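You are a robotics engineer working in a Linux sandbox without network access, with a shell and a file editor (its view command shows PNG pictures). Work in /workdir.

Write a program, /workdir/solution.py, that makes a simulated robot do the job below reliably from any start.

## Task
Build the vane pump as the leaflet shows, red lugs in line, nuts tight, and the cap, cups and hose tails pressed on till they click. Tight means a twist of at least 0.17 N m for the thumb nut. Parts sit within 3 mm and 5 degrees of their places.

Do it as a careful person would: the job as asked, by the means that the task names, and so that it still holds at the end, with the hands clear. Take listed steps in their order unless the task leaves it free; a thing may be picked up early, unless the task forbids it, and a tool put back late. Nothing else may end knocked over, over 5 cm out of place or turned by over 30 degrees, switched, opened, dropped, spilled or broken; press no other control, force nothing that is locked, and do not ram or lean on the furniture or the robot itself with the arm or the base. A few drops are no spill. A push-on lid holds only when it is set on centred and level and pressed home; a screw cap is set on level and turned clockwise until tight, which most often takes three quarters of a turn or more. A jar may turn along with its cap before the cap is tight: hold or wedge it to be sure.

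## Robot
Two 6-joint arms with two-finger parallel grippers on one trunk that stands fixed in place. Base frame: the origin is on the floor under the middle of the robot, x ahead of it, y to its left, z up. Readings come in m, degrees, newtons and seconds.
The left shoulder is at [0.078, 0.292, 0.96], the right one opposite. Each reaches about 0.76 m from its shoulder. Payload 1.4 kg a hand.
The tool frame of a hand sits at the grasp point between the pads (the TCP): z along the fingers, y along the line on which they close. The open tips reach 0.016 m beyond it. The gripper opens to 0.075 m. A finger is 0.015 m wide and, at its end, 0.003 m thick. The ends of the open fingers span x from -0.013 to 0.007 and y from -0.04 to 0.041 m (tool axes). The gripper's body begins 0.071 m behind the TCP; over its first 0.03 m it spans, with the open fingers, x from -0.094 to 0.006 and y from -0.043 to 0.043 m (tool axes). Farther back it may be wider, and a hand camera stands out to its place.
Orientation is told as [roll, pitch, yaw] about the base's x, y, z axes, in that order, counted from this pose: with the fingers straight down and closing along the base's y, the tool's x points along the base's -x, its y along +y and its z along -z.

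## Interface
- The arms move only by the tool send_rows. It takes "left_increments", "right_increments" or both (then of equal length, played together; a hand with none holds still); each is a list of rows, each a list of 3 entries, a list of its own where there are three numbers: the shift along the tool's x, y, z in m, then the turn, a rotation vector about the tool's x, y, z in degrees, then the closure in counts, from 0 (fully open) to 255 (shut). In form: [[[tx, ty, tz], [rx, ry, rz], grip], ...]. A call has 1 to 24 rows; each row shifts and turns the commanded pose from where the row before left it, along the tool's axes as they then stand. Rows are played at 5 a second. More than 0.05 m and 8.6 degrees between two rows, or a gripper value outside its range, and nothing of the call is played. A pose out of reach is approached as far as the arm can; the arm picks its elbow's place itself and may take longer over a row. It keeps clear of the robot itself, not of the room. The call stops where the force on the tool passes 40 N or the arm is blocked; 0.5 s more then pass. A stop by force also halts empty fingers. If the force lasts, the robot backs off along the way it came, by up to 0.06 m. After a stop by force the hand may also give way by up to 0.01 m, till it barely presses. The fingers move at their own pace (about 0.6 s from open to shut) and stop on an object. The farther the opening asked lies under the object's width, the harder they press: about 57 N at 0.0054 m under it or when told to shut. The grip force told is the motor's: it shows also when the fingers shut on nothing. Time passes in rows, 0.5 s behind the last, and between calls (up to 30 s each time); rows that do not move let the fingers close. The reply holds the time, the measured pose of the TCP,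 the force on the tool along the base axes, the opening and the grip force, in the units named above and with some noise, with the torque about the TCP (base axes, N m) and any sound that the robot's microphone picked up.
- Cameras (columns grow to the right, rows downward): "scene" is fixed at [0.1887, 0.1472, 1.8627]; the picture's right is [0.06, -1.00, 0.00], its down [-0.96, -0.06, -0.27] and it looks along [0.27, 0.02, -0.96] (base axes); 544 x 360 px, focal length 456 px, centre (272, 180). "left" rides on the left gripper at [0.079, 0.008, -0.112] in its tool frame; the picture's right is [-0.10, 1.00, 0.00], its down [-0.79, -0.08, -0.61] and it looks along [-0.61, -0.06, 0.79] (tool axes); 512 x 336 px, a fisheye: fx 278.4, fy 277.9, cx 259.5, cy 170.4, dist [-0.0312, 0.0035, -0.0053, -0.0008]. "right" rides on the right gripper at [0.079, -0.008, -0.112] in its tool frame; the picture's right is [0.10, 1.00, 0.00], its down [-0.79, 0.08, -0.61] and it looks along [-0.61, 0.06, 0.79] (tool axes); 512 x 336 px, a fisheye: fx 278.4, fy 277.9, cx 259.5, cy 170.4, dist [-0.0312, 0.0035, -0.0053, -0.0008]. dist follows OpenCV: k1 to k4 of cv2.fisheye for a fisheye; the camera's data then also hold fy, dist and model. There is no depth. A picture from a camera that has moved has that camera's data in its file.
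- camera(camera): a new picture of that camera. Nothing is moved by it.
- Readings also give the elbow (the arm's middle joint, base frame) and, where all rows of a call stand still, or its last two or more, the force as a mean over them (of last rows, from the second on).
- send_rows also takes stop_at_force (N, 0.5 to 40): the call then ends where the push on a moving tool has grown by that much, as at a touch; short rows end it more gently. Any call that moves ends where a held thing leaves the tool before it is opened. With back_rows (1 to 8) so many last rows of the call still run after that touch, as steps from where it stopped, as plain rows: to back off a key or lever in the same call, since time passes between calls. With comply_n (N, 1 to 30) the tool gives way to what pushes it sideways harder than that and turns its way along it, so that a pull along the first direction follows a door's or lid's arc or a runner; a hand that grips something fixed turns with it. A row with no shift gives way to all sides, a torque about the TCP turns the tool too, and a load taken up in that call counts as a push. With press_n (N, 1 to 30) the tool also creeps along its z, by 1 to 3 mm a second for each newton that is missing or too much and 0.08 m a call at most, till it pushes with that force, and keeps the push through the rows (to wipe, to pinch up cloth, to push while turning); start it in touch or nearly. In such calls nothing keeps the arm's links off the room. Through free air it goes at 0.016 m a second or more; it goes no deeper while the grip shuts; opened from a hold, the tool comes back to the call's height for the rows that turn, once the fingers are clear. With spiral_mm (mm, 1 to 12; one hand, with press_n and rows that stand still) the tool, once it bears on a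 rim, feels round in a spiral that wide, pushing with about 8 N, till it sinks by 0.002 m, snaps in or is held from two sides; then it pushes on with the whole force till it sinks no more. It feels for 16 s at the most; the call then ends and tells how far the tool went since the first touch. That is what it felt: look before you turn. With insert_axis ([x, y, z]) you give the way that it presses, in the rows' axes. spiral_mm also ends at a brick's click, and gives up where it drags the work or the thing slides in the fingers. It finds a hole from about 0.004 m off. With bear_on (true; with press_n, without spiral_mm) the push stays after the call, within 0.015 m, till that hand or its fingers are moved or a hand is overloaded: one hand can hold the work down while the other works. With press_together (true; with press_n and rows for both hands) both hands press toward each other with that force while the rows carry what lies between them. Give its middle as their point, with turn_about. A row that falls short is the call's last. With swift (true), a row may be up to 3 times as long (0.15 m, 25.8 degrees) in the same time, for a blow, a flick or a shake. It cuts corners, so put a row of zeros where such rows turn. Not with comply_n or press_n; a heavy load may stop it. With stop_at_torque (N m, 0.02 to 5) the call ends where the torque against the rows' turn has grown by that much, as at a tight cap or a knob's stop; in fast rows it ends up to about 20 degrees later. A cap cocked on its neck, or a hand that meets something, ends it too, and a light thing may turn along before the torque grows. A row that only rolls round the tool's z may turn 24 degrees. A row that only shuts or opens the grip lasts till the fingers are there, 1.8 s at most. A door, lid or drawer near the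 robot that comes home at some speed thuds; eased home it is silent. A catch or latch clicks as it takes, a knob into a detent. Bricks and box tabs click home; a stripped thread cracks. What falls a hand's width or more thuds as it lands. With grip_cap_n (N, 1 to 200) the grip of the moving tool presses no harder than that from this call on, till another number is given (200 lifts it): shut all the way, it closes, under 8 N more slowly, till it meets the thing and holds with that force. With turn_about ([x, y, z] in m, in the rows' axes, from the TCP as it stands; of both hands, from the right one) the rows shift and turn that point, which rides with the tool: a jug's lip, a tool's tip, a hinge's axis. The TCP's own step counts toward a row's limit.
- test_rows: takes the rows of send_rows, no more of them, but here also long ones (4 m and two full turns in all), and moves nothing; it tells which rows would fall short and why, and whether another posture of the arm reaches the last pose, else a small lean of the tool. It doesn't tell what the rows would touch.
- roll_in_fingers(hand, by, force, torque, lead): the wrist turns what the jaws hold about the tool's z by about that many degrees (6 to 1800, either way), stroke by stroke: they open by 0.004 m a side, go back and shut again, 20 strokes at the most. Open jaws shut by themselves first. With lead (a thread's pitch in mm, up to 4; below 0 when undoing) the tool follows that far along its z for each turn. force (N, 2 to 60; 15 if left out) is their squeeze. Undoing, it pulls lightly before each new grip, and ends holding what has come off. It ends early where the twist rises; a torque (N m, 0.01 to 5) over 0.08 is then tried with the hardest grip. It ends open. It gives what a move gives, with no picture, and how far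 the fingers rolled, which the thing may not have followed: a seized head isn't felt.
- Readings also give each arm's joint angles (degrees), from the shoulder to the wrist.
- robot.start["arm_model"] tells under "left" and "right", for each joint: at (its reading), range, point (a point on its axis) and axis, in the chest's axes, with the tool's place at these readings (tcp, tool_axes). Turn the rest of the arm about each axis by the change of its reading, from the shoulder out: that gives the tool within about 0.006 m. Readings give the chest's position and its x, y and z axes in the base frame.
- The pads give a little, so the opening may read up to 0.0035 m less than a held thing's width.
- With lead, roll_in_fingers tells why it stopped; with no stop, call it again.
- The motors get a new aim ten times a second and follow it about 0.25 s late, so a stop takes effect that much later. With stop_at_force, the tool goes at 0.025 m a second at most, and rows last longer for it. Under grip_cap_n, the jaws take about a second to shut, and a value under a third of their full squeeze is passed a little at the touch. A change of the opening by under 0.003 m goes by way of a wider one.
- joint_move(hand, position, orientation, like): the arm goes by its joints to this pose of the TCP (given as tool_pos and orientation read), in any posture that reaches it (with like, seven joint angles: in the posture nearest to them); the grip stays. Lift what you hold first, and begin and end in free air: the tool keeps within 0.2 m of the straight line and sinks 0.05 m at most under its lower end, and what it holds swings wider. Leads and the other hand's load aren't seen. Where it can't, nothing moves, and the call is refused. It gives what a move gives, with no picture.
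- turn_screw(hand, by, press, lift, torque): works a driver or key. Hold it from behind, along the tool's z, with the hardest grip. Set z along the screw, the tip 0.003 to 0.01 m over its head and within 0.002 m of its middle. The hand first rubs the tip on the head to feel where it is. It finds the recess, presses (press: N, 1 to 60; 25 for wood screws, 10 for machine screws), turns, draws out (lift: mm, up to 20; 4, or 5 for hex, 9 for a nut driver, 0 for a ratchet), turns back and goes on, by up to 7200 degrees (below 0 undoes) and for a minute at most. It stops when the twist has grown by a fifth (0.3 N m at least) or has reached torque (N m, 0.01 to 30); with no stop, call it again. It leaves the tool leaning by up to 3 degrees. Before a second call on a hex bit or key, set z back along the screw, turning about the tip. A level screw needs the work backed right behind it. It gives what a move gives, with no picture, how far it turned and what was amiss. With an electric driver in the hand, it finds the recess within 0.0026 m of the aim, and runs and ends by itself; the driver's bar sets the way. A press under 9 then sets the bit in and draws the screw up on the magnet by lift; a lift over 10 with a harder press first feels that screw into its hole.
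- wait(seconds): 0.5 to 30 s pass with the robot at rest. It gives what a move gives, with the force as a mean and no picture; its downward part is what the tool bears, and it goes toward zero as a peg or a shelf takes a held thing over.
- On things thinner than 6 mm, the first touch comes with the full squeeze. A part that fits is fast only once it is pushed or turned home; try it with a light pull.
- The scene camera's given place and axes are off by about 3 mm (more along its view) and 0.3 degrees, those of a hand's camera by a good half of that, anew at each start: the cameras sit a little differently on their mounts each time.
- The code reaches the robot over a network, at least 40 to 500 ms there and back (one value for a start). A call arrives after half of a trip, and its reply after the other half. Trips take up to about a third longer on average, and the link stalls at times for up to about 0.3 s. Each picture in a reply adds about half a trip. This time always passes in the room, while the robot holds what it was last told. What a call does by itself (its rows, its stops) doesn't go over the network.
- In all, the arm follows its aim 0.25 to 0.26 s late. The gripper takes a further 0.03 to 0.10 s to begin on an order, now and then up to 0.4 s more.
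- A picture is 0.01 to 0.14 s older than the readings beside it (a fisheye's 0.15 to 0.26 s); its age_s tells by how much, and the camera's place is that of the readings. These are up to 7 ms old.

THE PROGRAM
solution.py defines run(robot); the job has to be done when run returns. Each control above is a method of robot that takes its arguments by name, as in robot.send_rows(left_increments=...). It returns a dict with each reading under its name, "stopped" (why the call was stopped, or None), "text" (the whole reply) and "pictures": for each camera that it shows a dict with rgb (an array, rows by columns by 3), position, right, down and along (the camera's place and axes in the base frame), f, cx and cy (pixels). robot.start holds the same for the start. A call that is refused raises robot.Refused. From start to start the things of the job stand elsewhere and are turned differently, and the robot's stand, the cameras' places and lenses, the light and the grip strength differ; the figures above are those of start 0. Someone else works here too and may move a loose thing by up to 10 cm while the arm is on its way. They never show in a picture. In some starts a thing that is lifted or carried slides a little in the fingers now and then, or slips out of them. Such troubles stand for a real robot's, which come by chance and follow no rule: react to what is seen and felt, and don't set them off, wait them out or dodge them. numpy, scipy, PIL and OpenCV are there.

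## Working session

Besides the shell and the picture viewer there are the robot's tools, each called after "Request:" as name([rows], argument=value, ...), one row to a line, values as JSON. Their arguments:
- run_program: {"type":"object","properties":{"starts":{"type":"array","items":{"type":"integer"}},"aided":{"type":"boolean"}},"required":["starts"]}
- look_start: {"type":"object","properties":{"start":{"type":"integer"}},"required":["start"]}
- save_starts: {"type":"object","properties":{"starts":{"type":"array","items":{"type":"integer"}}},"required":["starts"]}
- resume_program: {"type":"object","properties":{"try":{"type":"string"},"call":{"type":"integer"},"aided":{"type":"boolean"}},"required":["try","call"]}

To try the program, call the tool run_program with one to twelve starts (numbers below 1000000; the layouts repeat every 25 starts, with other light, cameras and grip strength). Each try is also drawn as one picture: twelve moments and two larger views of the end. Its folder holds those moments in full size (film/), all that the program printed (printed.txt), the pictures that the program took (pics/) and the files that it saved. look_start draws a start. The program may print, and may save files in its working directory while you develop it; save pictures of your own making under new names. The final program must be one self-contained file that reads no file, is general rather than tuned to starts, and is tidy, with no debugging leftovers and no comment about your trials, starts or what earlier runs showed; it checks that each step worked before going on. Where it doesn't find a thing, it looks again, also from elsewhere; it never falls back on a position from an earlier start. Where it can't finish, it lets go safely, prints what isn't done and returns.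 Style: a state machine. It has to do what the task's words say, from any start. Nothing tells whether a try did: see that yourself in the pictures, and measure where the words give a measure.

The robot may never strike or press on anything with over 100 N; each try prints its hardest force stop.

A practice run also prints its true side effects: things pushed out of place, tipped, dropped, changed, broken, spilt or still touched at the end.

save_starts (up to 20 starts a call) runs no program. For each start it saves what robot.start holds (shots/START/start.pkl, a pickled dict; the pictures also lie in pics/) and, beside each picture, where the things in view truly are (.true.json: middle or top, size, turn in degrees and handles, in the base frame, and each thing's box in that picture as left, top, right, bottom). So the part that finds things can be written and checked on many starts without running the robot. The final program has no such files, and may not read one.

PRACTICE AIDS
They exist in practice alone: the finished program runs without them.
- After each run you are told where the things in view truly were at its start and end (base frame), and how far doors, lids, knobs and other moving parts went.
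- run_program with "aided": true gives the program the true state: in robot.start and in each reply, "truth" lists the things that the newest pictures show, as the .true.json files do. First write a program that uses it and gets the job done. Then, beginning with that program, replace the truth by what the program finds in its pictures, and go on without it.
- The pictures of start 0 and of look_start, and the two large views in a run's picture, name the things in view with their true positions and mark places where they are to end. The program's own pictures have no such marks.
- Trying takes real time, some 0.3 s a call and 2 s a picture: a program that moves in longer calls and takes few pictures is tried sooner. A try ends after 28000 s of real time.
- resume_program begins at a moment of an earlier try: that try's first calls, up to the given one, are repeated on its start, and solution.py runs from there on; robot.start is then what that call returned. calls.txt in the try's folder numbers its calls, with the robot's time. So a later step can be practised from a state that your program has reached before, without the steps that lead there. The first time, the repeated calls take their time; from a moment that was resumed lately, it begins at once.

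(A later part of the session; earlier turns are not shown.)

View /workdir/runs/056_start204/pics/210_right.png

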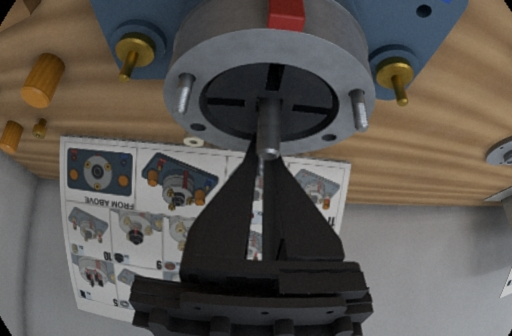

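```bash
cd /workdir && cat src/35_seats.py src/30_parts.py; sed -n 165,190p runs/055_start204/calls.txt; cat runs/056_start204/solution.py; cat dev/fr.py; cat dev/x6.py
```

```text
# ---------------------------------------------------------------- the steps of the leaflet

class Seat:
    """A part's place on the pump and the way into it.

    On its way down the part has to find an opening at each of the heights in mouths; a peg goes into a hole, any
    other part over a post. It lands short mm beside the opening, tilted about a pivot with one of the headings in lows
    as its lowest side, is drawn on with drag times its downward push, and may be wiggled about the upright by twist
    degrees. Where the fingers cannot follow, it glides the last drop mm. Then it lies loose, or a thread or a click
    holds it. Before all that it hovers so many mm over the first opening."""

    def __init__(self, kind, place, mouths, tilt, short, drop, peg=False, hold=None, twist=0, pivots=None, lows=None,
                 drag=0.7, hover=18):
        self.kind, self.place, self.tilt, self.short, self.drop, self.drag = kind, place, tilt, short, drop, drag
        self.mouths = [mouth - place[2, 3] / MM for mouth in mouths]
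        self.hover = self.mouths[0] + hover
        self.peg, self.hold, self.twist, self.pivots, self.lows = peg, hold, twist, pivots or [place[:2, 3] / MM], lows


LID = HOUSING + 30
ROTOR_SEAT = Seat(ROTOR, at(SHAFT_X, 0, HOUSING), [SHAFT_TOP], 6, 4, 12, twist=5)
SEATS = [
    *(Seat(DOWEL, at(*hole, 39.4), [HOUSING], 8, 4, 6, peg=True) for hole in DOWELS),
    ROTOR_SEAT,
    Seat(RING, at(0, 0, HOUSING), [STUD_TOP], 6, 3, 20, twist=3, pivots=STUDS, lows=[0, 120, 240]),
    *(Seat(VANE, at(SHAFT_X, 0, HOUSING, a) @ at(19.8, 0, 0), [LID], 8, 3, 20, peg=True, twist=2, lows=[a + 125, a - 125],
           hover=31) for a in (0, 90, 180, 270)),
    Seat(PLATE, at(0, 0, LID), [SHAFT_TOP], 5, 3, 5, twist=3, pivots=[(SHAFT_X, 0)]),
    *(Seat(NUT, at(*stud, LID + 8), [STUD_TOP], 8, 2.5, 5, hold="thread") for stud in STUDS),
    Seat(BEARING, at(SHAFT_X, 0, LID + 15), [SHAFT_TOP], 6, 4, 6),
    Seat(CAP, at(SHAFT_X, 0, LID + 8), [LID + 19.7], 6, 4, 0, hold="click"),
    *(Seat(FILTER, at(POST_X, y, POST_SEAT + 1.7), [POST_TOP], 8, 3.5, 8, drag=1.0) for y in (WING, -WING)),
    *(Seat(CUP, at(POST_X, y, 23.4), [POST_SEAT + 27.2, POST_SEAT], 4, 2, 0, hold="click") for y in (WING, -WING)),
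    Seat(BLUE_TAIL, at(PORT_X, WING, 5.4), [DECK], 8, 4.5, 2, peg=True, hold="click"),
    Seat(RED_TAIL, at(PORT_X, -WING, 5.4), [DECK], 8, 4.5, 2, peg=True, hold="click"),
]


# ---------------------------------------------------------------- the pump and its parts, in mm

DECK, HOUSING, BOLT_CIRCLE, SHAFT_X, WING = 17.4, 51.2, 41.5, -3.5, 88.0
PORT_X, POST_X, POST_SEAT, POST_TOP, STUD_TOP, SHAFT_TOP = -37.5, 14.5, 29.5, 52.0, 98.4, 105.4
STUDS = [flat(a)[:2] * BOLT_CIRCLE for a in (0, 120, 240)]
DOWELS = [flat(a)[:2] * BOLT_CIRCLE for a in (60, -60)]
LUG = rectangle(-55.7, -49.5, -5.8, 5.8)


def at(x, y, z, yaw=0.0):
    return pose(np.array([x, y, z]) * MM, turn("z", yaw))


def base_shape():
    shape = Shape(2.5).prism(rectangle(-65.4, 58.2, -114.8, 114.8), 0, DECK, 0, 0, 0)
    for z in (0, DECK):
        for a, b in (((-65.4, -104), (-65.4, 104)), ((58.2, -104), (58.2, 104)),
                     ((-56, 114.8), (48, 114.8)), ((-56, -114.8), (48, -114.8))):
            shape.line((*a, z), (*b, z))
    shape.cylinder(0, 0, 52, DECK, HOUSING, side=0).prism(rectangle(-55.5, -51.5, -5.8, 5.8), DECK, 50.2)
    for y in (WING, -WING):
        shape.circle(PORT_X, y, 5.1, DECK, dark=1).outline(rectangle(-62.5, -50, y - 13.1, y + 13.1), DECK)
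        shape.cylinder(POST_X, y, 19.9, DECK, 23.4, side=0).cylinder(POST_X, y, 13.6, 23.4, POST_SEAT, side=0)
        shape.cylinder(POST_X, y, 3.75, POST_SEAT, POST_TOP, foot=0)
    for hole in DOWELS:
        shape.circle(*hole, 3.9, HOUSING, dark=1)
    for stud in STUDS:
        shape.cylinder(*stud, 2.85, HOUSING, STUD_TOP, foot=0)
    shape.prism(rectangle(SHAFT_X - 5.3, SHAFT_X + 5.3, -5.3, 5.3), HOUSING, 78.2)
    return shape.cylinder(SHAFT_X, 0, 4.9, 78.2, SHAFT_TOP, foot=0)


def lathe(steps, upper_bore=0.0, lower_bore=0.0):
    """Each step is a radius between two heights, and the bevel of its upper edge where it has one."""
    shape = Shape(1.5)
    for r, z0, z1, bevel in ((*step, 0)[:4] for step in steps):
        shape.cylinder(0, 0, r, z0, z1 - bevel, 0.3 if bevel else 1)
        if bevel:
            shape.cylinder(0, 0, r - bevel, z1 - bevel, z1, 0.8, 0, 0)
    for bore, z in ((upper_bore, steps[-1][2] - 0.01), (lower_bore, 0.01)):
        if bore:
            shape.circle(0, 0, bore, z, dark=1)
    return shape


def tube(inner, outer, z0, z1):
    return Shape().cylinder(0, 0, outer, z0, z1, bore=(0, 0, inner))


def rotor_shape():
    shape = Shape(2).cylinder(0, 0, 28.5, 0, 30).outline(rectangle(-5.6, 5.6, -5.6, 5.6), 30, dark=1)
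    for R in (turn("z", a) for a in range(0, 360, 90)):
        shape.line(R @ [11.1, -2.8, 30], R @ [11.1, 2.8, 30], 1, R[:, 0])
        for sign in (1, -1):
            shape.line(R @ [11.1, 2.8 * sign, 30], R @ [28, 2.8 * sign, 30], 1, -sign * R[:, 1])
    return shape


def ring_shape():
    shape = Shape(2.5).cylinder(0, 0, 50, 0, 30, bore=(0, 0, 33)).circle(0, 0, 33, 30).circle(0, 0, 33, 0, 0.5)
    for holes, r in ((STUDS, 3.4), (DOWELS, 4.4)):
        for hole in holes:
            shape.circle(*hole, r, 30, dark=1)
    return shape.prism(LUG, 0, 29.3)


def plate_shape():
    shape = Shape(2.5).cylinder(0, 0, 50, 0, 8).cylinder(SHAFT_X, 0, 18.6, 8, 19.7).circle(SHAFT_X, 0, 15.7, 19.7)
    for hole in STUDS:
        shape.circle(*hole, 3.2, 8, dark=1)
    return shape.prism(LUG, 0, 7.3)


BASE = base_shape()


# Each paint spans two hues (bluer, greener and brighter than the wood), give or take some blueness.
PAINTS = {"wood": ((0.03, 0.0, 0.35), (-0.12, 0.01, -0.7), 0.12), "steel": ((0.48, -0.04, 0.7), (0.36, -0.03, -0.1), 0.11),
          "iron": ((0.53, -0.04, -0.4), (0.25, -0.02, -1.2), 0.12), "black": ((0.46, -0.04, -0.5), (0.2, -0.02, -1.7), 0.14),
          "felt": ((0.28, 0.0, 0.55), (0.26, 0.0, 0.2), 0.055), "brass": ((-0.3, 0.2, 0.5), (-0.9, 0.3, -0.7), 0.18),
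          "orange": ((-0.75, 0.2, 0.25), (-1.1, 0.3, -0.5), 0.12), "blue": ((0.9, -0.14, -0.4), (1.3, -0.17, -0.8), 0.2),
          "red": ((-0.4, -0.33, -0.45), (-0.75, -0.38, -1.1), 0.2), "seal": ((-0.1, -0.13, -0.1), (-0.4, -0.2, -0.5), 0.12)}


def paint_share(hues, paint):
    """For each of these hues, how likely it is to be this paint rather than wood or something else."""
    def likelihood(lit, shaded, leeway):
        scale = np.float32([1 / leeway, 16, 4])
        span, away = (np.float32(shaded) - np.float32(lit)) * scale, (hues - np.float32(lit)) * scale
        away -= np.clip(away @ span / (span @ span), 0, 1)[..., None] * span
        return np.exp(-0.5 * np.einsum("...i,...i", away, away))

    own = likelihood(*PAINTS[paint])
    return own / (own + 0.1 + (0 if paint == "wood" else likelihood(*PAINTS["wood"])))


# The middle of the pads, where a part is gripped.
PAD = np.array([-1.0, 0.0, 7.0]) * MM


class Kind:
    """A sort of part.

    A grip is a point between the pads, the fingers' heading, the width there and a cost for a poor hold.
    marks pairs paints with the shapes that bear them; the first is the one to look for.
    push gives the height at which the fingertips can bear on it, if that is not its top, and their opening."""

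    def __init__(self, name, shape, marks, grips, period=0, flips=False, tumbles=True, weight=0.3, squeeze=35.0,
                 push=(None, 0)):
        self.name, self.shape, self.period, self.weight, self.squeeze = name, shape, period, weight, squeeze
        self.flips, self.tumbles = flips, tumbles
        marks = [(paint, region or shape) for paint, region in marks]
        self.paint, self.painted = marks[0]
        self.points = np.concatenate(list(shape.pieces()))
        self.height, self.radius = self.points[:, 2].max(), np.hypot(*self.points[:, :2].T).max()
        self.middle, self.shoulder, self.spread_to_push = UP * self.height / 2, push[0] or self.height / MM, push[1]
        over = pose(UP * self.height, turn("y", 180))
        turns = [pose(R=turn("z", a)) for a in range(0, 360, period or 15)]
        self.symmetries = np.array(turns + [over @ T for T in turns if flips])
        self.rests = [np.eye(4)] + [over] * (tumbles and not flips)
        if tumbles:
            centre = next(marks[0][1].pieces())[:, 2].mean()
            self.rests.append(pose([0, centre, self.points[:, 1].max()], turn("x", 90)))
            self.rests += [pose([-centre, 0, self.points[:, 0].max()], turn("y", 90))] * bool(period)
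        self.skins = [[(paint, region.upper_side(rest)) for paint, region in marks] for rest in self.rests]
        slants = [(0, lean) for lean in (range(-170, 181, 10) if tumbles else range(-30, 41, 10))]
        slants += itertools.product((-5, 0, 5) if grips[0][2] > 2 * self.radius / MM / 3 else (0,), np.arange(45, 58, 2.5))
        self.grasps = np.array([pose(np.array(point) * MM, hand_axes(yaw + aside, lean)) @ pose(-PAD)
                                for point, yaw, _, _ in grips for aside, lean in slants])
        self.widths, self.poor = np.repeat([grip[2:] for grip in grips], len(slants), 0).T

    def yaws(self, rest, step):
        """The headings in which it looks different as it rests in this way."""
        return range(0, self.period or (1 if rest[2, 2] ** 2 > 0.5 else 180 if self.flips else 360), step)

    def like_rest(self, T):
        """Of the poses in which the part looks as at T, the one that is nearest to one of its rests."""
        return max(T @ self.symmetries, key=lambda like: max(rest[2, :3] @ like[2, :3] for rest in self.rests))


def round_kind(name, shape, mark, heights, width, **options):
    return Kind(name, shape, [mark], [((0, 0, height), 0, width, 2 * k) for k, height in enumerate(heights)], **options)


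DOWEL = round_kind("dowel pin", lathe([(3.9, 0, 28)]), ("steel", None), [23], 7.8, flips=True, squeeze=55.0)
NUT = round_kind("thumb nut", lathe([(5.9, 0, 12.2), (10.8, 12.2, 23.6)], 3.1, 3.1), ("brass", tube(3, 11, 12.2, 24)),
                 [19, 14], 22)
FILTER = round_kind("felt filter", lathe([(10.9, 0, 25.5)], 4.4, 4.4), ("felt", tube(4.4, 11, 0, 26)), [20], 22,
                    flips=True, push=(None, 10))
CAP = round_kind("bearing cap", lathe([(22.4, 0, 22, 1.4), (11, 22, 35, 1.4)], 0, 19), ("black", None), [32], 22)
CUP = round_kind("filter cup", lathe([(17.4, 0, 41, 2.5)], 0, 14), ("orange", None), [30], 35, push=(None, 6))
BLUE_TAIL, RED_TAIL = (round_kind(colour + " hose tail", lathe([(4.8, 0, 12), (9.8, 12, 26, 1.2), (4.1, 26, 43)], 2.6, 2.6),
                                  (colour, tube(4.4, 10, 12, 26)), [25], 19.6, squeeze=55.0, push=(26, 11))
                       for colour in ("blue", "red"))
BEARING = round_kind("ball bearing", lathe([(15, 0, 8.3)], 5.1).circle(0, 0, 12.3, 8.3).circle(0, 0, 7.75, 8.3),
                     ("seal", tube(7.4, 12.6, 0, 8.6)), [12], 30, tumbles=False, push=(None, 16))
VANE = Kind("carbon vane", Shape(1.5).prism(rectangle(-8.4, 8.4, -2.4, 2.4), 0, 29), [("black", None)],
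            [((x, 0, 26), 0, 4.8, 0) for x in (0, -4, 4)] + [((0, 0, 25), 90, 16.8, 0)], 180, flips=True)
ROTOR = Kind("slotted rotor", rotor_shape(), [("iron", tube(8, 28.5, 0, 30))],
             [((0, 0, 23), yaw, 57, 0) for yaw in range(0, 90, 15)], 90, tumbles=False, weight=4.7, squeeze=55.0,
             push=(None, 30))
RING = Kind("cylinder ring", ring_shape(), [("steel", tube(33, 50, 0, 30)), ("red", Shape().prism(LUG, 20, 29.3))],
            [((*flat(a)[:2] * BOLT_CIRCLE, 22), a + side, 17, 0) for a in range(0, 360, 15) if abs(a - 180) > 15
             for side in (90, -90)], 360, tumbles=False, weight=3.5, squeeze=55.0, push=(None, 73))
PLATE = Kind("end plate", plate_shape(), [("steel", tube(8, 50, 0, 8)), ("red", Shape().prism(LUG, 0, 7.3))],
             [((SHAFT_X, 0, 18.5), yaw, 37.2, 0) for yaw in range(0, 360, 15)], 360, tumbles=False, weight=1.8,
             squeeze=55.0, push=(None, 31))


class Stand:
    """A wooden block that holds parts ready in its sockets."""

    TOP = 17

    def __init__(self, width, length, sockets, holes=(), pegs=()):
        self.shape = Shape(2.5).prism(rectangle(-width / 2, width / 2, -length / 2, length / 2), 0, self.TOP)
        self.half, self.sockets = np.array([width, length]) / 2 * MM, sockets
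        for x, y, r in holes:
            self.shape.circle(x, y, r, self.TOP, 2.0, dark=1)
            self.sockets += [(kind, at(x, y, 4.5)) for kind in (DOWEL, BLUE_TAIL, RED_TAIL)]
        for peg in pegs:
            self.shape.cylinder(*peg, 2.4, self.TOP, 27, 0, 0, 0)


HOLDER = Stand(36, 135.4, [(VANE, at(0, y, 8)) for y in (-48, -16, 16, 48)])
RACK = Stand(83.6, 196, [], [(22, 78, 4.4), (22, 34, 4.4), (22, -18, 5.1), (22, -70, 5.1)], [(-22, 70), (-22, 14), (-22, -42)])
165 295.4 s camera
166 296.4 s send_rows
167 298.7 s send_rows
168 300.9 s send_rows
169 301.1 s camera
170 305.0 s send_rows
171 305.2 s camera
172 308.3 s send_rows
173 309.6 s send_rows
174 310.9 s send_rows
175 312.9 s send_rows
176 314.6 s send_rows
177 316.3 s send_rows
178 319.3 s send_rows
179 320.1 s send_rows
180 321.2 s send_rows
181 323.6 s send_rows
182 323.8 s camera
183 326.2 s joint_move
184 329.5 s send_rows
185 334.6 s send_rows
186 334.8 s camera
187 336.4 s send_rows
188 338.1 s send_rows
189 338.2 s camera
190 339.4 s send_rows
import numpy as np
def show(robot, tag, r=None):
    for cam in ("right", "scene"):
        x = robot.camera(camera=cam)
        for t in x.get("truth", []):
            if t["name"] in ("carbon vane", "slotted rotor") and abs(t["centre"][1] + 0.055) < 0.04:
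                print(tag, cam, {k: v for k, v in t.items() if k not in ("box", "handles")})
    print(tag, x["right_tool_pos"], x["right_orientation"], x["right_wrist_force"], x["right_gripper_width"], x["right_joint angles"])
def run(robot):
    show(robot, "here")
    robot.send_rows(right_increments=[[[0, 0, 0], [0, 0, 0], 200]])
    show(robot, "opened")
    robot.wait(seconds=1)
    show(robot, "later")
"""rectified top views of the rotor"""
import load; from sol import *
import glob, json, sys, re
def shape_at(k):
    s=base_shape()
    for seat in SEATS[:k]: s.add(seat.kind.shape,seat.place)
    return s
S=shape_at(4)
def pic(f):
    j=json.load(open(f+'.json')); j['rgb']=cv2.imread(f+'.png')[...,::-1]; return Picture(j)
def top(p,T,tag,sc=5):
    g=np.mgrid[-38:38:1/sc,-38:38:1/sc]; pts=np.stack([-g[0]+SHAFT_X,-g[1],0*g[0]+LID-0.5],-1)*MM
    im=read(p.rgb,p.project(carry(T,pts))); im=np.uint8(255*(im/255.)**.6)
    for r in (11.1,14.4):
        for a in range(0,360,90):
            for s in (-1,1):
                q=turn('z',a)@[r,4.5*s,0]; cv2.circle(im,(int((38-q[1])*sc),int((38-q[0])*sc)),2,(0,255,0) if r<12 else (255,0,0),-1)
    cv2.putText(im,tag,(4,16),0,.5,(255,255,0),1); return im
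if __name__=='__main__':
    ims=[]
    for n in ('211_right','226_left','243_left','266_left','303_right','316_right'):
        p=pic('/workdir/runs/055_start204/pics/'+n); fit=locate(p,S,pose([.55,-.055,TABLE]),spread([3]*3,[8]*3)); ims.append(top(p,fit.pose,n+' %.2f'%fit.support))
    cv2.imwrite('/workdir/v/a.png',np.vstack([np.hstack(ims[:3]),np.hstack(ims[3:])])[...,::-1])

# experiment: true vane place around the release
def _vane(tag):
    job = JOB[0]
    if job.seat.kind is not VANE: return
    job.arm.picture(); P = job.bench.pump @ job.seat.place; T = job.robot.truth
    rot = [t for t in T if t['name'] == 'slotted rotor']; V = [t for t in T if t['name'] == 'carbon vane']
    if not rot or not V: print('   VANE', tag, 'unseen'); return
    v = min(V, key=lambda t: math.dist(t['centre'][:2], P[:2, 3])); d = (np.array(v['centre']) - rot[0]['centre']) * 1e3
    print('   VANE', len(job.bench.fitted), tag, 'r %.0f h %.0f tilt %s' % (d @ P[:3, 0], d[2], v['tilt']))
def _slide(self, way, _old=Insertion.slide):
    _vane('before'); _old(self, way); _vane('slid')
Insertion.slide = _slide
def _let_go(self, *a, _old=Load.let_go):
    _old(self, *a)
    if self.kind is VANE and JOB[0].goal.is_seat: _vane('open')
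Load.let_go = _let_go
```

```bash
cd /workdir && ls runs/055_start204/pics | sed -n 1,200p | tr '\n' ' ' | head -c 2500; echo; python - <<'E'
import cv2, numpy as np
a=cv2.imread('runs/056_start204/pics/211_scene.png'); b=cv2.imread('runs/056_start204/pics/210_right.png')
print(a.shape)
a=cv2.resize(a[40:200,220:420],None,fx=4,fy=4,interpolation=cv2.INTER_CUBIC)
b=cv2.resize(b[40:200,180:360],None,fx=4,fy=4,interpolation=cv2.INTER_CUBIC)
im=np.hstack([a,b]); im=np.uint8(255*(im/255.)**.6)
cv2.imwrite('v/a.png',im)
E
cat src/20_arm.py
```

```text
000_left.json 000_left.png 000_right.json 000_right.png 000_scene.json 000_scene.png 005_left.json 005_left.png 007_left.json 007_left.png 009_left.json 009_left.png 012_left.json 012_left.png 014_left.json 014_left.png 016_left.json 016_left.png 020_right.json 020_right.png 023_right.json 023_right.png 025_right.json 025_right.png 027_right.json 027_right.png 030_right.json 030_right.png 032_right.json 032_right.png 035_right.json 035_right.png 037_right.json 037_right.png 040_right.json 040_right.png 045_left.json 045_left.png 047_left.json 047_left.png 050_left.json 050_left.png 054_right.json 054_right.png 058_right.json 058_right.png 063_right.json 063_right.png 065_right.json 065_right.png 080_right.json 080_right.png 084_right.json 084_right.png 090_right.json 090_right.png 095_right.json 095_right.png 097_right.json 097_right.png 107_right.json 107_right.png 112_left.json 112_left.png 116_left.json 116_left.png 120_left.json 120_left.png 123_left.json 123_left.png 136_left.json 136_left.png 141_left.json 141_left.png 145_left.json 145_left.png 150_left.json 150_left.png 152_left.json 152_left.png 162_left.json 162_left.png 166_left.json 166_left.png 172_left.json 172_left.png 176_left.json 176_left.png 179_left.json 179_left.png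 190_right.json 190_right.png 193_right.json 193_right.png 197_right.json 197_right.png 199_right.json 199_right.png 211_right.json 211_right.png 216_left.json 216_left.png 219_left.json 219_left.png 224_left.json 224_left.png 226_left.json 226_left.png 243_left.json 243_left.png 247_left.json 247_left.png 250_left.json 250_left.png 254_left.json 254_left.png 256_left.json 256_left.png 266_left.json 266_left.png 269_left.json 269_left.png 273_left.json 273_left.png 278_left.json 278_left.png 280_left.json 280_left.png 291_right.json 291_right.png 297_right.json 297_right.png 301_right.json 301_right.png 303_right.json 303_right.png 316_right.json 316_right.png 321_left.json 321_left.png 325_left.json 325_left.png 333_left.json 333_left.png 335_left.json 335_left.png 337_left.json 337_left.png 340_left.json 340_left.png 342_left.json 342_left.png 344_left.json 344_left.png 347_right.json 347_right.png 349_right.json 349_right.png 351_right.json 351_right.png 353_right.json 353_right.png 355_right.json 355_right.png 357_right.json 357_right.png 361_left.json 361_left.png 365_left.json 365_left.png 369_left.json 369_left.png 371_left.json 371_left.png 382_right.json 382_right.png 386_right.json 386_right.png 392_right.json 392_
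(360, 544, 3)


# ---------------------------------------------------------------- the arm's geometry

SIGN = {"left": 1, "right": -1}
UPPER_ARM, FOREARM, WRIST, ELBOW_BEND = 0.264, 0.2523, 0.0738, 13.75
WRIST_TO_TCP = np.array([0.044, 0.0, 0.1665])
FINGERS_DOWN = np.diag([-1.0, 1.0, -1.0])
LOWEST = np.array([-140.0, -80.0, 25.0, -86.0, 5.0, -115.0])
HIGHEST = np.array([140.0, 112.0, 168.0, 86.0, 175.0, 115.0])
COMMANDABLE = np.array([[-146.0, -86.0, 23.0, -87.5, 3.0, -117.5], [170.0, 116.0, 173.0, 87.5, 177.0, 117.5]])
STIFFNESS = np.array([80.0, 80.0, 80.0, 10.0, 10.0, 10.0])
STRETCHED = 42.0
CRUISE = TABLE + 0.18
TALLEST_PART = 45


def arm_axis(side):
    return np.array([0.06, 0.3 * SIGN[side], 0.96])


def tool_pose(side, q):
    """The TCP's pose for six joint angles."""
    s = SIGN[side]
    slopes = np.radians([q[1], q[1] + q[2] - ELBOW_BEND, q[1] + q[2] + q[3]])
    links = np.array([UPPER_ARM, FOREARM, WRIST])
    swivel = turn("z", -s * q[0])
    R = swivel @ turn("y", sum(q[1:4]) - 180) @ turn("x", s * (q[4] - 90)) @ turn("z", s * q[5]) @ FINGERS_DOWN
    wrist = swivel @ [0.02 + links @ np.sin(slopes), 0, links @ np.cos(slopes)]
    return pose(arm_axis(side) + wrist + R @ WRIST_TO_TCP, R)


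def joint_angles(side, T, least_bend=LOWEST[2] - 3):
    """Joint angles for one or many poses; where the elbow would be bent less than this, the hand falls short."""
    s = SIGN[side]
    wrist = T[..., :3, 3] - T[..., :3, :3] @ WRIST_TO_TCP - arm_axis(side)
    swivel = np.arctan2(wrist[..., 1], wrist[..., 0])
    R, c, n = T[..., :3, :3] @ FINGERS_DOWN, np.cos(swivel)[..., None], np.sin(swivel)[..., None]
    out, across = c * R[..., 0, :] + n * R[..., 1, :], c * R[..., 1, :] - n * R[..., 0, :]
    slope = np.arctan2(out[..., 2], R[..., 2, 2]) + math.pi
    r = np.hypot(wrist[..., 0], wrist[..., 1]) - 0.02 - WRIST * np.sin(slope)
    z = wrist[..., 2] - WRIST * np.cos(slope)
    squares, product = UPPER_ARM ** 2 + FOREARM ** 2, 2 * UPPER_ARM * FOREARM
    r = np.minimum(r, np.sqrt(np.abs(squares + product * math.cos(math.radians(least_bend - ELBOW_BEND)) - z * z)))
    elbow = np.arccos(np.clip((r * r + z * z - squares) / product, -1, 1))
    shoulder = np.arctan2(r, z) - np.arctan2(FOREARM * np.sin(elbow), UPPER_ARM + FOREARM * np.cos(elbow))
    q = np.stack([-s * swivel, shoulder, elbow, slope - shoulder - elbow,
                  -s * np.arcsin(np.clip(across[..., 2], -1, 1)), s * np.arctan2(across[..., 0], across[..., 1])], -1)
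    return np.degrees(q) + [0, 0, ELBOW_BEND, -ELBOW_BEND, 90, 0]


# What makes the tool lie off its reading: the joints' offsets (0-5) and sag (6-8) in degrees, the shift (9-11, mm)
# and tilt (12-13) of the arm's foot, and the errors in mm of the hand's length (14) and of the links (15-18).
USUAL_FLAWS = np.array([0, -0.2, -0.3, 0, 0, 0, 0.6, 0.8, 1.0, 3, 0, -1.5, 0, -0.55, -3, -1.3, -1.3, 0.5, 0])
FLAW_SIZES = np.array([0.7, 0.5, 0.6, 3, 2, 2, 0.2, 0.3, 0.3, 3, 3, 3, 0.3, 0.35, 3, 2.5, 2.5, 2.5, 2.5])
WORKING_POSTURE = np.array([8.0, 9.0, 100.0, 71.0, 90.0, 8.0])


def foot_shift(side, flaws):
    """The readings are zeroed so that the joints' offsets hardly move the tool in a working posture."""
    offsets = flaws[:6] - USUAL_FLAWS[:6]
    return flaws[9:12] * MM + (tool_pose(side, WORKING_POSTURE) - tool_pose(side, WORKING_POSTURE + offsets))[:3, 3]


def flawed_pose(side, q, flaws):
    slopes = np.radians([q[1], q[1] + q[2] - ELBOW_BEND, q[1] + q[2] + q[3]])
    loads = np.cumsum((np.sin(slopes) * [0.8, 0.5, 0.27])[::-1])[::-1]
    T = tool_pose(side, q + flaws[:6] + np.r_[0, flaws[6:9] * loads, 0, 0])
    links = turn("z", -SIGN[side] * q[0]) @ [flaws[15:18] @ np.sin(slopes), flaws[18], flaws[15:18] @ np.cos(slopes)]
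    T = shifted(T, foot_shift(side, flaws) + (links + T[:3, 2] * flaws[14]) * MM)
    return turned_about(T, turn("x", flaws[12]) @ turn("y", flaws[13]), arm_axis(side))


def strain_for(side, q, push):
    """How far the soft joints must be aimed beyond q for the tool to exert this torque and force."""
    T = tool_pose(side, q)
    rates = np.array([twist_between(T, tool_pose(side, q + step), T[:3, 3]) for step in 0.01 * np.eye(6)]) / 0.01
    return np.degrees(rates @ (push * np.repeat([1, math.degrees(MM)], 3)) / STIFFNESS)


def wrist_poses(side, tools, q):
    """For tool poses and their joint angles, the poses of the link that bears the wrist's jutting motor."""
    turns = Rotation.from_euler("ZY", np.c_[-SIGN[side] * q[:, 0], q[:, 1:4].sum(1) - 180], degrees=True)
    poses = tools @ pose(-WRIST_TO_TCP)
    poses[:, :3, :3] = turns.as_matrix()
    return poses


def downward(newtons):
    return np.multiply.outer(newtons, [0, 0, 0, 0, 0, -1.0])


def joint_room(q):
    """Degrees left to the nearest joint limit."""
    return np.minimum(q - LOWEST, HIGHEST - q).min(-1)


def paced(start, path):
    """The same way in more rows where the elbow is nearly stretched, for the arm shakes if it moves fast there."""
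    return [q for a, b in zip([start, *path], path) for q in np.linspace(
        a, b, 2 + int(abs(b[2] - a[2]) / np.interp(min(a[2], b[2]), [28, 48], [1.5, 8])))[1:]]


def hand_axes(yaw, lean):
    """Tool axes with level closing line, the fingers leaning toward the heading yaw."""
    return turn("z", yaw) @ turn("y", -lean) @ FINGERS_DOWN


def grip_for(width):
    return 255 * (1 - width / 75)


def nominal_mount(side):
    angles = [-37.77, 0, 90 + 5.6 * SIGN[side]]
    return pose([0.0788, 0.00782 * SIGN[side], -0.1132], Rotation.from_euler("xyz", angles, degrees=True).as_matrix())


# The finger's corners as the hand camera sees them, in mm: x, distance from the inner face, z.
FINGER_TIP, FINGER_KINK, FINGER_SHOULDER = (7.53, 1.7, 11.27), (7.9, 6.2, -15.4), (8.08, 21.41, -52.13)
FINGER_BACK = (-6.43, 0, 16.38), (-45.76, 0, -42.97)
# The pads end square, this many mm beyond the TCP and to either side of it.
PAD_END, PAD_SIDE = 15.4, 6.5


def finger_points(corners, sign, width):
    return (np.array(corners, float) + [0, width / 2, 0]) * [1, sign, 1]


def finger_outline(width):
    """Edges of both fingers that stand out against the bench."""
    shape = Shape(2.5)
    for sign in (1, -1):
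        tip, kink, shoulder, a, b = finger_points([FINGER_TIP, FINGER_KINK, FINGER_SHOULDER, *FINGER_BACK], sign, width)
        for start, end, inward in ((tip, kink, -sign), (kink, shoulder, -sign), (a, b, sign)):
            shape.line(start + 0.1 * (end - start), start + 0.9 * (end - start), dark=(0, inward, 0))
        shape.line(tip - [0, 0.8 * sign, 0], tip - [0, 0.2 * sign, 0], 2.0, (0, 0, -1))
    return shape


def gripper_outlines(side, width):
    """Convex pieces of the gripper that cover part of its camera's picture, in mm."""
    for sign in (1, -1):
        yield finger_points([FINGER_TIP, FINGER_KINK, (8, 0, 11), (8, 0, -15), FINGER_BACK[0], (-27, 0, -15)], sign, width)
        yield finger_points([FINGER_KINK, FINGER_SHOULDER, (8, 0, -15), (-27, 0, -15), (6, 24, -64), (6, 0, -66),
                             (-62, 0, -66), (-30, 24, -70)], sign, width)
    for y in range(-42, 42, 14):
        yield np.array([(x, y + step, z) for x in (6, -90) for step in (0, 14) for z in (-74.5, -110)])
    for y in (-20, -1, 18):
        yield np.array([(x, (width / 2 - y - step) * SIGN[side], z)
                        for x in (6, -8) for step in (0, 19) for z in (-64, -76)])


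# ---------------------------------------------------------------- one arm

class Interrupted(Exception):
    """A move was stopped by an unexpected touch or by the loss of what the hand held."""


class Arm:
    """Moves one arm by its true poses and takes its pictures."""

    LAG = np.array([0.17, 0.6, 0.38, 0.22, 0.24, 0.2])
    SLIGHT = np.array([0.06, 0.15, 0.15, 0.2, 0.2, 0.3])
    USUAL_SAG = np.array([0, 0, -0.2, 0, 0, 0])

    def __init__(self, robot, side):
        self.robot, self.side = robot, side
        self.errors = USUAL_FLAWS
        self.mount = self.first_mount = nominal_mount(side)
        self.grip, self.wood = 0, np.zeros(3, np.float32)
        self.sag = self.strain = self.USUAL_SAG
        self.weight, self.load_point = 0.0, np.zeros(3)
        self.clicked = self.touched = self.shaken = False
        self.note(robot.start)
        self.aim = self.reading

    def note(self, reply):
        self.reply, self.stopped = reply, reply["stopped"]
        R = Rotation.from_euler("xyz", reply[self.side + "_orientation"], degrees=True).as_matrix()
        self.reading = pose(reply[self.side + "_tool_pos"], R @ FINGERS_DOWN)
        self.force = np.array(reply.get(self.side + "_mean force", reply[self.side + "_wrist_force"]))
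        self.torque = np.array(reply[self.side + "_wrist_torque"])
        self.width = reply[self.side + "_gripper_width"] / MM
        self.squeeze = reply[self.side + "_grasp_force"]
        self.listen(reply)

    def listen(self, reply):
        for sound in re.findall("snap|click|pop", " ".join(re.findall("(?m)^heard.*", reply["text"]))):
            self.clicked = sound != "pop"
        return reply

    def true_pose(self, reading, errors=None):
        q = joint_angles(self.side, reading)
        return flawed_pose(self.side, q, self.errors if errors is None else errors)

    @property
    def pose(self):
        return self.true_pose(self.reading)

    @property
    def joints(self):
        return joint_angles(self.side, self.reading)

    def rough_joints(self, T):
        """About what the joints must read for the tool to lie truly at one or many poses."""
        moved = shifted(T, -foot_shift(self.side, self.errors) - T[..., :3, 2] * self.errors[14] * MM)
        return joint_angles(self.side, moved) - self.errors[:6] - [0, 0.3, 0.6, 0, 0, 0]

    def joints_for(self, T):
        wanted = q = self.rough_joints(T)
        for _ in range(2):
            q = q + wanted - self.rough_joints(flawed_pose(self.side, q, self.errors))
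        return q

    def picture(self):
        if self.shaken:
            self.note(self.robot.wait(seconds=2))
        self.shaken = False
        picture = Picture(self.listen(self.robot.camera(camera=self.side))["pictures"][self.side])
        picture.reading = picture.eye @ inverse(nominal_mount(self.side))
        picture.arm = self
        self.place(picture)
        for piece in gripper_outlines(self.side, self.width):
            picture.hide(carry(picture.tool, piece * MM), 3)
        return picture

    def place(self, picture):
        picture.tool = self.true_pose(picture.reading)
        picture.eye, picture.wood = picture.tool @ self.mount, self.wood

    def find_mount(self, data):
        """Fits the camera's place on the hand to the open fingers in its picture."""
        picture, shape = Picture(data), finger_outline(self.width)
        picture.eye = self.mount
        loose = spread([0.15] * 3, [0.9, 0.9, 2.2], self.mount[:3, :3])
        start = best_shifts(picture, shape, np.eye(4), 8)[0][1]
        fit = Fit(picture, shape, np.eye(4), loose, self.mount[:3, 3], start, reach=8)
        fit = Fit(picture, shape, np.eye(4), loose, self.mount[:3, 3], fit.pose, reach=4)
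        if fit.support > 0.6:
            self.mount = self.first_mount = inverse(fit.pose) @ self.mount

    def play(self, aims, grip=None, **options):
        """Sends the commanded pose through these poses; ends early at a stop."""
        self.grip = self.grip if grip is None else int(np.clip(round(grip), 0, 255))
        steps, last = [], self.aim
        for aim in aims:
            twist = twist_between(last, aim, last[:3, 3])
            count = max(1, math.ceil(max(np.linalg.norm(twist[:3]) / 8.4, np.linalg.norm(twist[3:]) / 49)))
            steps += [twisted(last, twist * (k + 1) / count, last[:3, 3]) for k in range(count)]
            last = aim
        for first in range(0, len(steps), 24):
            chain = [self.aim] + steps[first:first + 24]
            moves = [inverse(a) @ b for a, b in zip(chain, chain[1:])]
            rows = [[m[:3, 3].round(7).tolist(), np.degrees(to_rotvec(m[:3, :3])).round(5).tolist(), self.grip]
                    for m in moves]
            self.note(self.robot.send_rows(**{self.side + "_increments": rows}, **options))
            self.aim = chain[-1]
            if self.stopped or "out of reach" in self.reply["text"]:
                dbg("   !!", [line[:150] for line in self.reply["text"].splitlines() if not line.startswith(("left", "right", "chest", "time"))])
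                self.anchor(self.aim_for(self.joints, np.zeros(6)))
                return False
        return True

    def anchor(self, aim=None):
        """Sets the commanded pose outright, for it is lost at a stop and creeps while the hand works in touch."""
        self.aim, stopped = self.aim if aim is None else aim, self.stopped
        angles = Rotation.from_matrix(self.aim[:3, :3] @ FINGERS_DOWN).as_euler("xyz", degrees=True)
        try:
            self.note(self.robot.joint_move(hand=self.side, position=self.aim[:3, 3].tolist(), orientation=angles.tolist(),
                                            like=list(self.reply[self.side + "_joint angles"])))
        except self.robot.Refused:
            dbg("   !! anchor refused")
            if aim is not None:
                self.aim = self.reading
        self.stopped = stopped

    def aim_for(self, q, push, lead=0.0):
        """The pose to command for the joints to read q while the tool bears its load and exerts this push."""
        T = tool_pose(self.side, q)
        push = push + np.r_[np.cross(T[:3, :3] @ self.load_point, UP), UP] * self.weight
        self.strain = self.sag + (strain_for(self.side, q, push) if push.any() else 0)
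        return tool_pose(self.side, np.clip(q + lead + self.strain, *COMMANDABLE))

    def reach(self, path, rest=3, grip=None, pushes=None, grip_first=False, **options):
        """Follows joint angles as they shall read, leading each joint by its friction.

        In touch with something, pushes gives the torque and force that the tool shall exert, in all rows or each."""
        held, aims, free = self.joints, [self.aim] * grip_first, pushes is None
        lead = np.clip(joint_angles(self.side, self.aim) - self.strain - held, -self.LAG, self.LAG)
        if free:
            path = paced(held, path)
            bends = np.array([held, *path])[:, 2]
            self.shaken |= bends.min() < STRETCHED - 6 and np.ptp(bends) > 5
        for q, push in zip(path, np.broadcast_to(np.zeros(6) if free else pushes, (len(path), 6))):
            moving = np.abs(q - held) > self.SLIGHT
            lead, held = np.where(moving, np.sign(q - held) * self.LAG, lead), np.where(moving, q, held)
            aims.append(self.aim_for(q, push, lead))
        done = self.play(aims + aims[-1:] * rest, grip, **options)
        self.touched |= not free
        if free and self.stopped:
            raise Interrupted(self.stopped)
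        if done and free and rest >= 2:
            self.sag = np.clip(self.sag + (path[-1] - self.joints) * [0, 0.3, 0.3, 0.3, 0.2, 0], -2, 2)
        return done

    def line(self, T, pace=20.0):
        """Joint angles along the straight way to T, pace mm a row at the most."""
        start = self.pose
        twist = twist_between(start, T, start[:3, 3])
        count = max(1, math.ceil(max(np.linalg.norm(twist[:3]) * 3, np.linalg.norm(twist[3:])) / pace))
        return [self.joints_for(twisted(start, twist * (k + 1) / count, start[:3, 3])) for k in range(count)]

    def move(self, T, pace=20.0, **options):
        return self.reach(self.line(T, pace), **options)

    def miss(self, T):
        """How far the tool lies from T, in mm."""
        return (self.pose - T)[:3, 3] / MM

    def settle(self, T, tolerance, tries=3):
        """Goes straight to T and corrects until the tool lies within so many mm of it."""
        beyond = np.zeros(3)
        for _ in range(tries):
            self.move(shifted(T, beyond), 10, rest=2)
            dbg("     settle", self.miss(T))
            if "leant on" in self.reply["text"]:
                raise Interrupted("the arm touches something")
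            if np.linalg.norm(self.miss(T)) < tolerance:
                return True
            beyond -= 0.3 * np.clip(self.miss(T), -4, 4) * MM
        return False

    def rise(self, height, **options):
        """Goes up by so many mm, as straight as the joints allow."""
        start, z = self.joints, self.reading[2, 3]
        heights = z + np.linspace(0, height, math.ceil(height / 10) + 1)[1:] * MM
        return self.reach([self.raised(start, h, LOWEST[2]) for h in heights], **options)

    def ease(self, newtons=0):
        """Takes all strain off the joints but for this downward push, so that the tool stays where it is."""
        return self.play([self.aim_for(self.joints, downward(newtons))])

    def open_to(self, width, **options):
        return self.play([self.aim], grip_for(width), **options)

    def raised(self, q, height, least_bend=STRETCHED):
        """The posture with the TCP at least this high, as nearly over its place as the joints allow."""
        T = tool_pose(self.side, q)
        if T[2, 3] >= height:
            return q
        return np.clip(joint_angles(self.side, shifted(T, UP * (height - T[2, 3])), min(q[2], least_bend)), LOWEST, HIGHEST)

    def climb(self, q, height):
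        z = tool_pose(self.side, q)[2, 3]
        return [self.raised(q, h) for h in np.linspace(z, height, math.ceil(max(height - z, 0) / 0.02) + 1)]

    def travel(self, T, relief=None, load=np.zeros((0, 3)), **options):
        """Goes up, across and down to T, high enough for the hand and the points of its load to clear the relief."""
        if self.touched:
            self.touched = False
            self.anchor()
        start, end = self.joints, self.joints_for(T)
        count = math.ceil(max(np.abs(end - start).max() / 6, math.dist(self.pose[:3, 3], T[:3, 3]) / 0.035, 1))
        across, heights = np.linspace(start, end, count + 1), np.full(count + 1, CRUISE)
        if relief:
            way = np.linspace(start, end, 4 * count + 1)
            poses = np.array([flawed_pose(self.side, q, self.errors) for q in way])
            points = np.r_[hand_points(self.side, round(max(self.width, options.get("opening", 0)))), load]
            lowest = (poses[:, 2, :3] @ points.T).min(1) + poses[:, 2, 3]
            depths = np.max([relief.depths(poses, points)[-1], (TABLE - lowest) / MM + TALLEST_PART,
                             relief.depths(wrist_poses(self.side, poses, way), WRIST_MOTOR)[-1] - 8], 0)
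            needed = np.pad(poses[:, 2, 3] + (depths + 15) * MM + self.reading[2, 3] - self.pose[2, 3], 4, "edge")
            needed = np.array([needed[4 * k:4 * k + 9].max() for k in range(count + 1)])
            heights = np.minimum(np.maximum.accumulate(needed), np.maximum.accumulate(needed[::-1])[::-1])
        self.sag = self.sag + (self.USUAL_SAG - self.sag) * min(count / 12, 0.6)
        ascent = self.climb(start, heights[0])[1:]
        if "opening" in options:
            if ascent:
                self.reach(ascent, 0)
            ascent, options["grip"] = [], grip_for(options.pop("opening"))
        path = [self.raised(q, height) for q, height in zip(across[1:-1], heights[1:])]
        return self.reach(ascent + path + self.climb(end, heights[-1])[::-1], **options)

    def park(self, relief=None):
        place = pose([0.27, 0.37 * SIGN[self.side], 1.0], hand_axes(10 * SIGN[self.side], 10))
        if np.linalg.norm(self.miss(place)) > 30:
            self.travel(place, relief, rest=0, opening=0)
```

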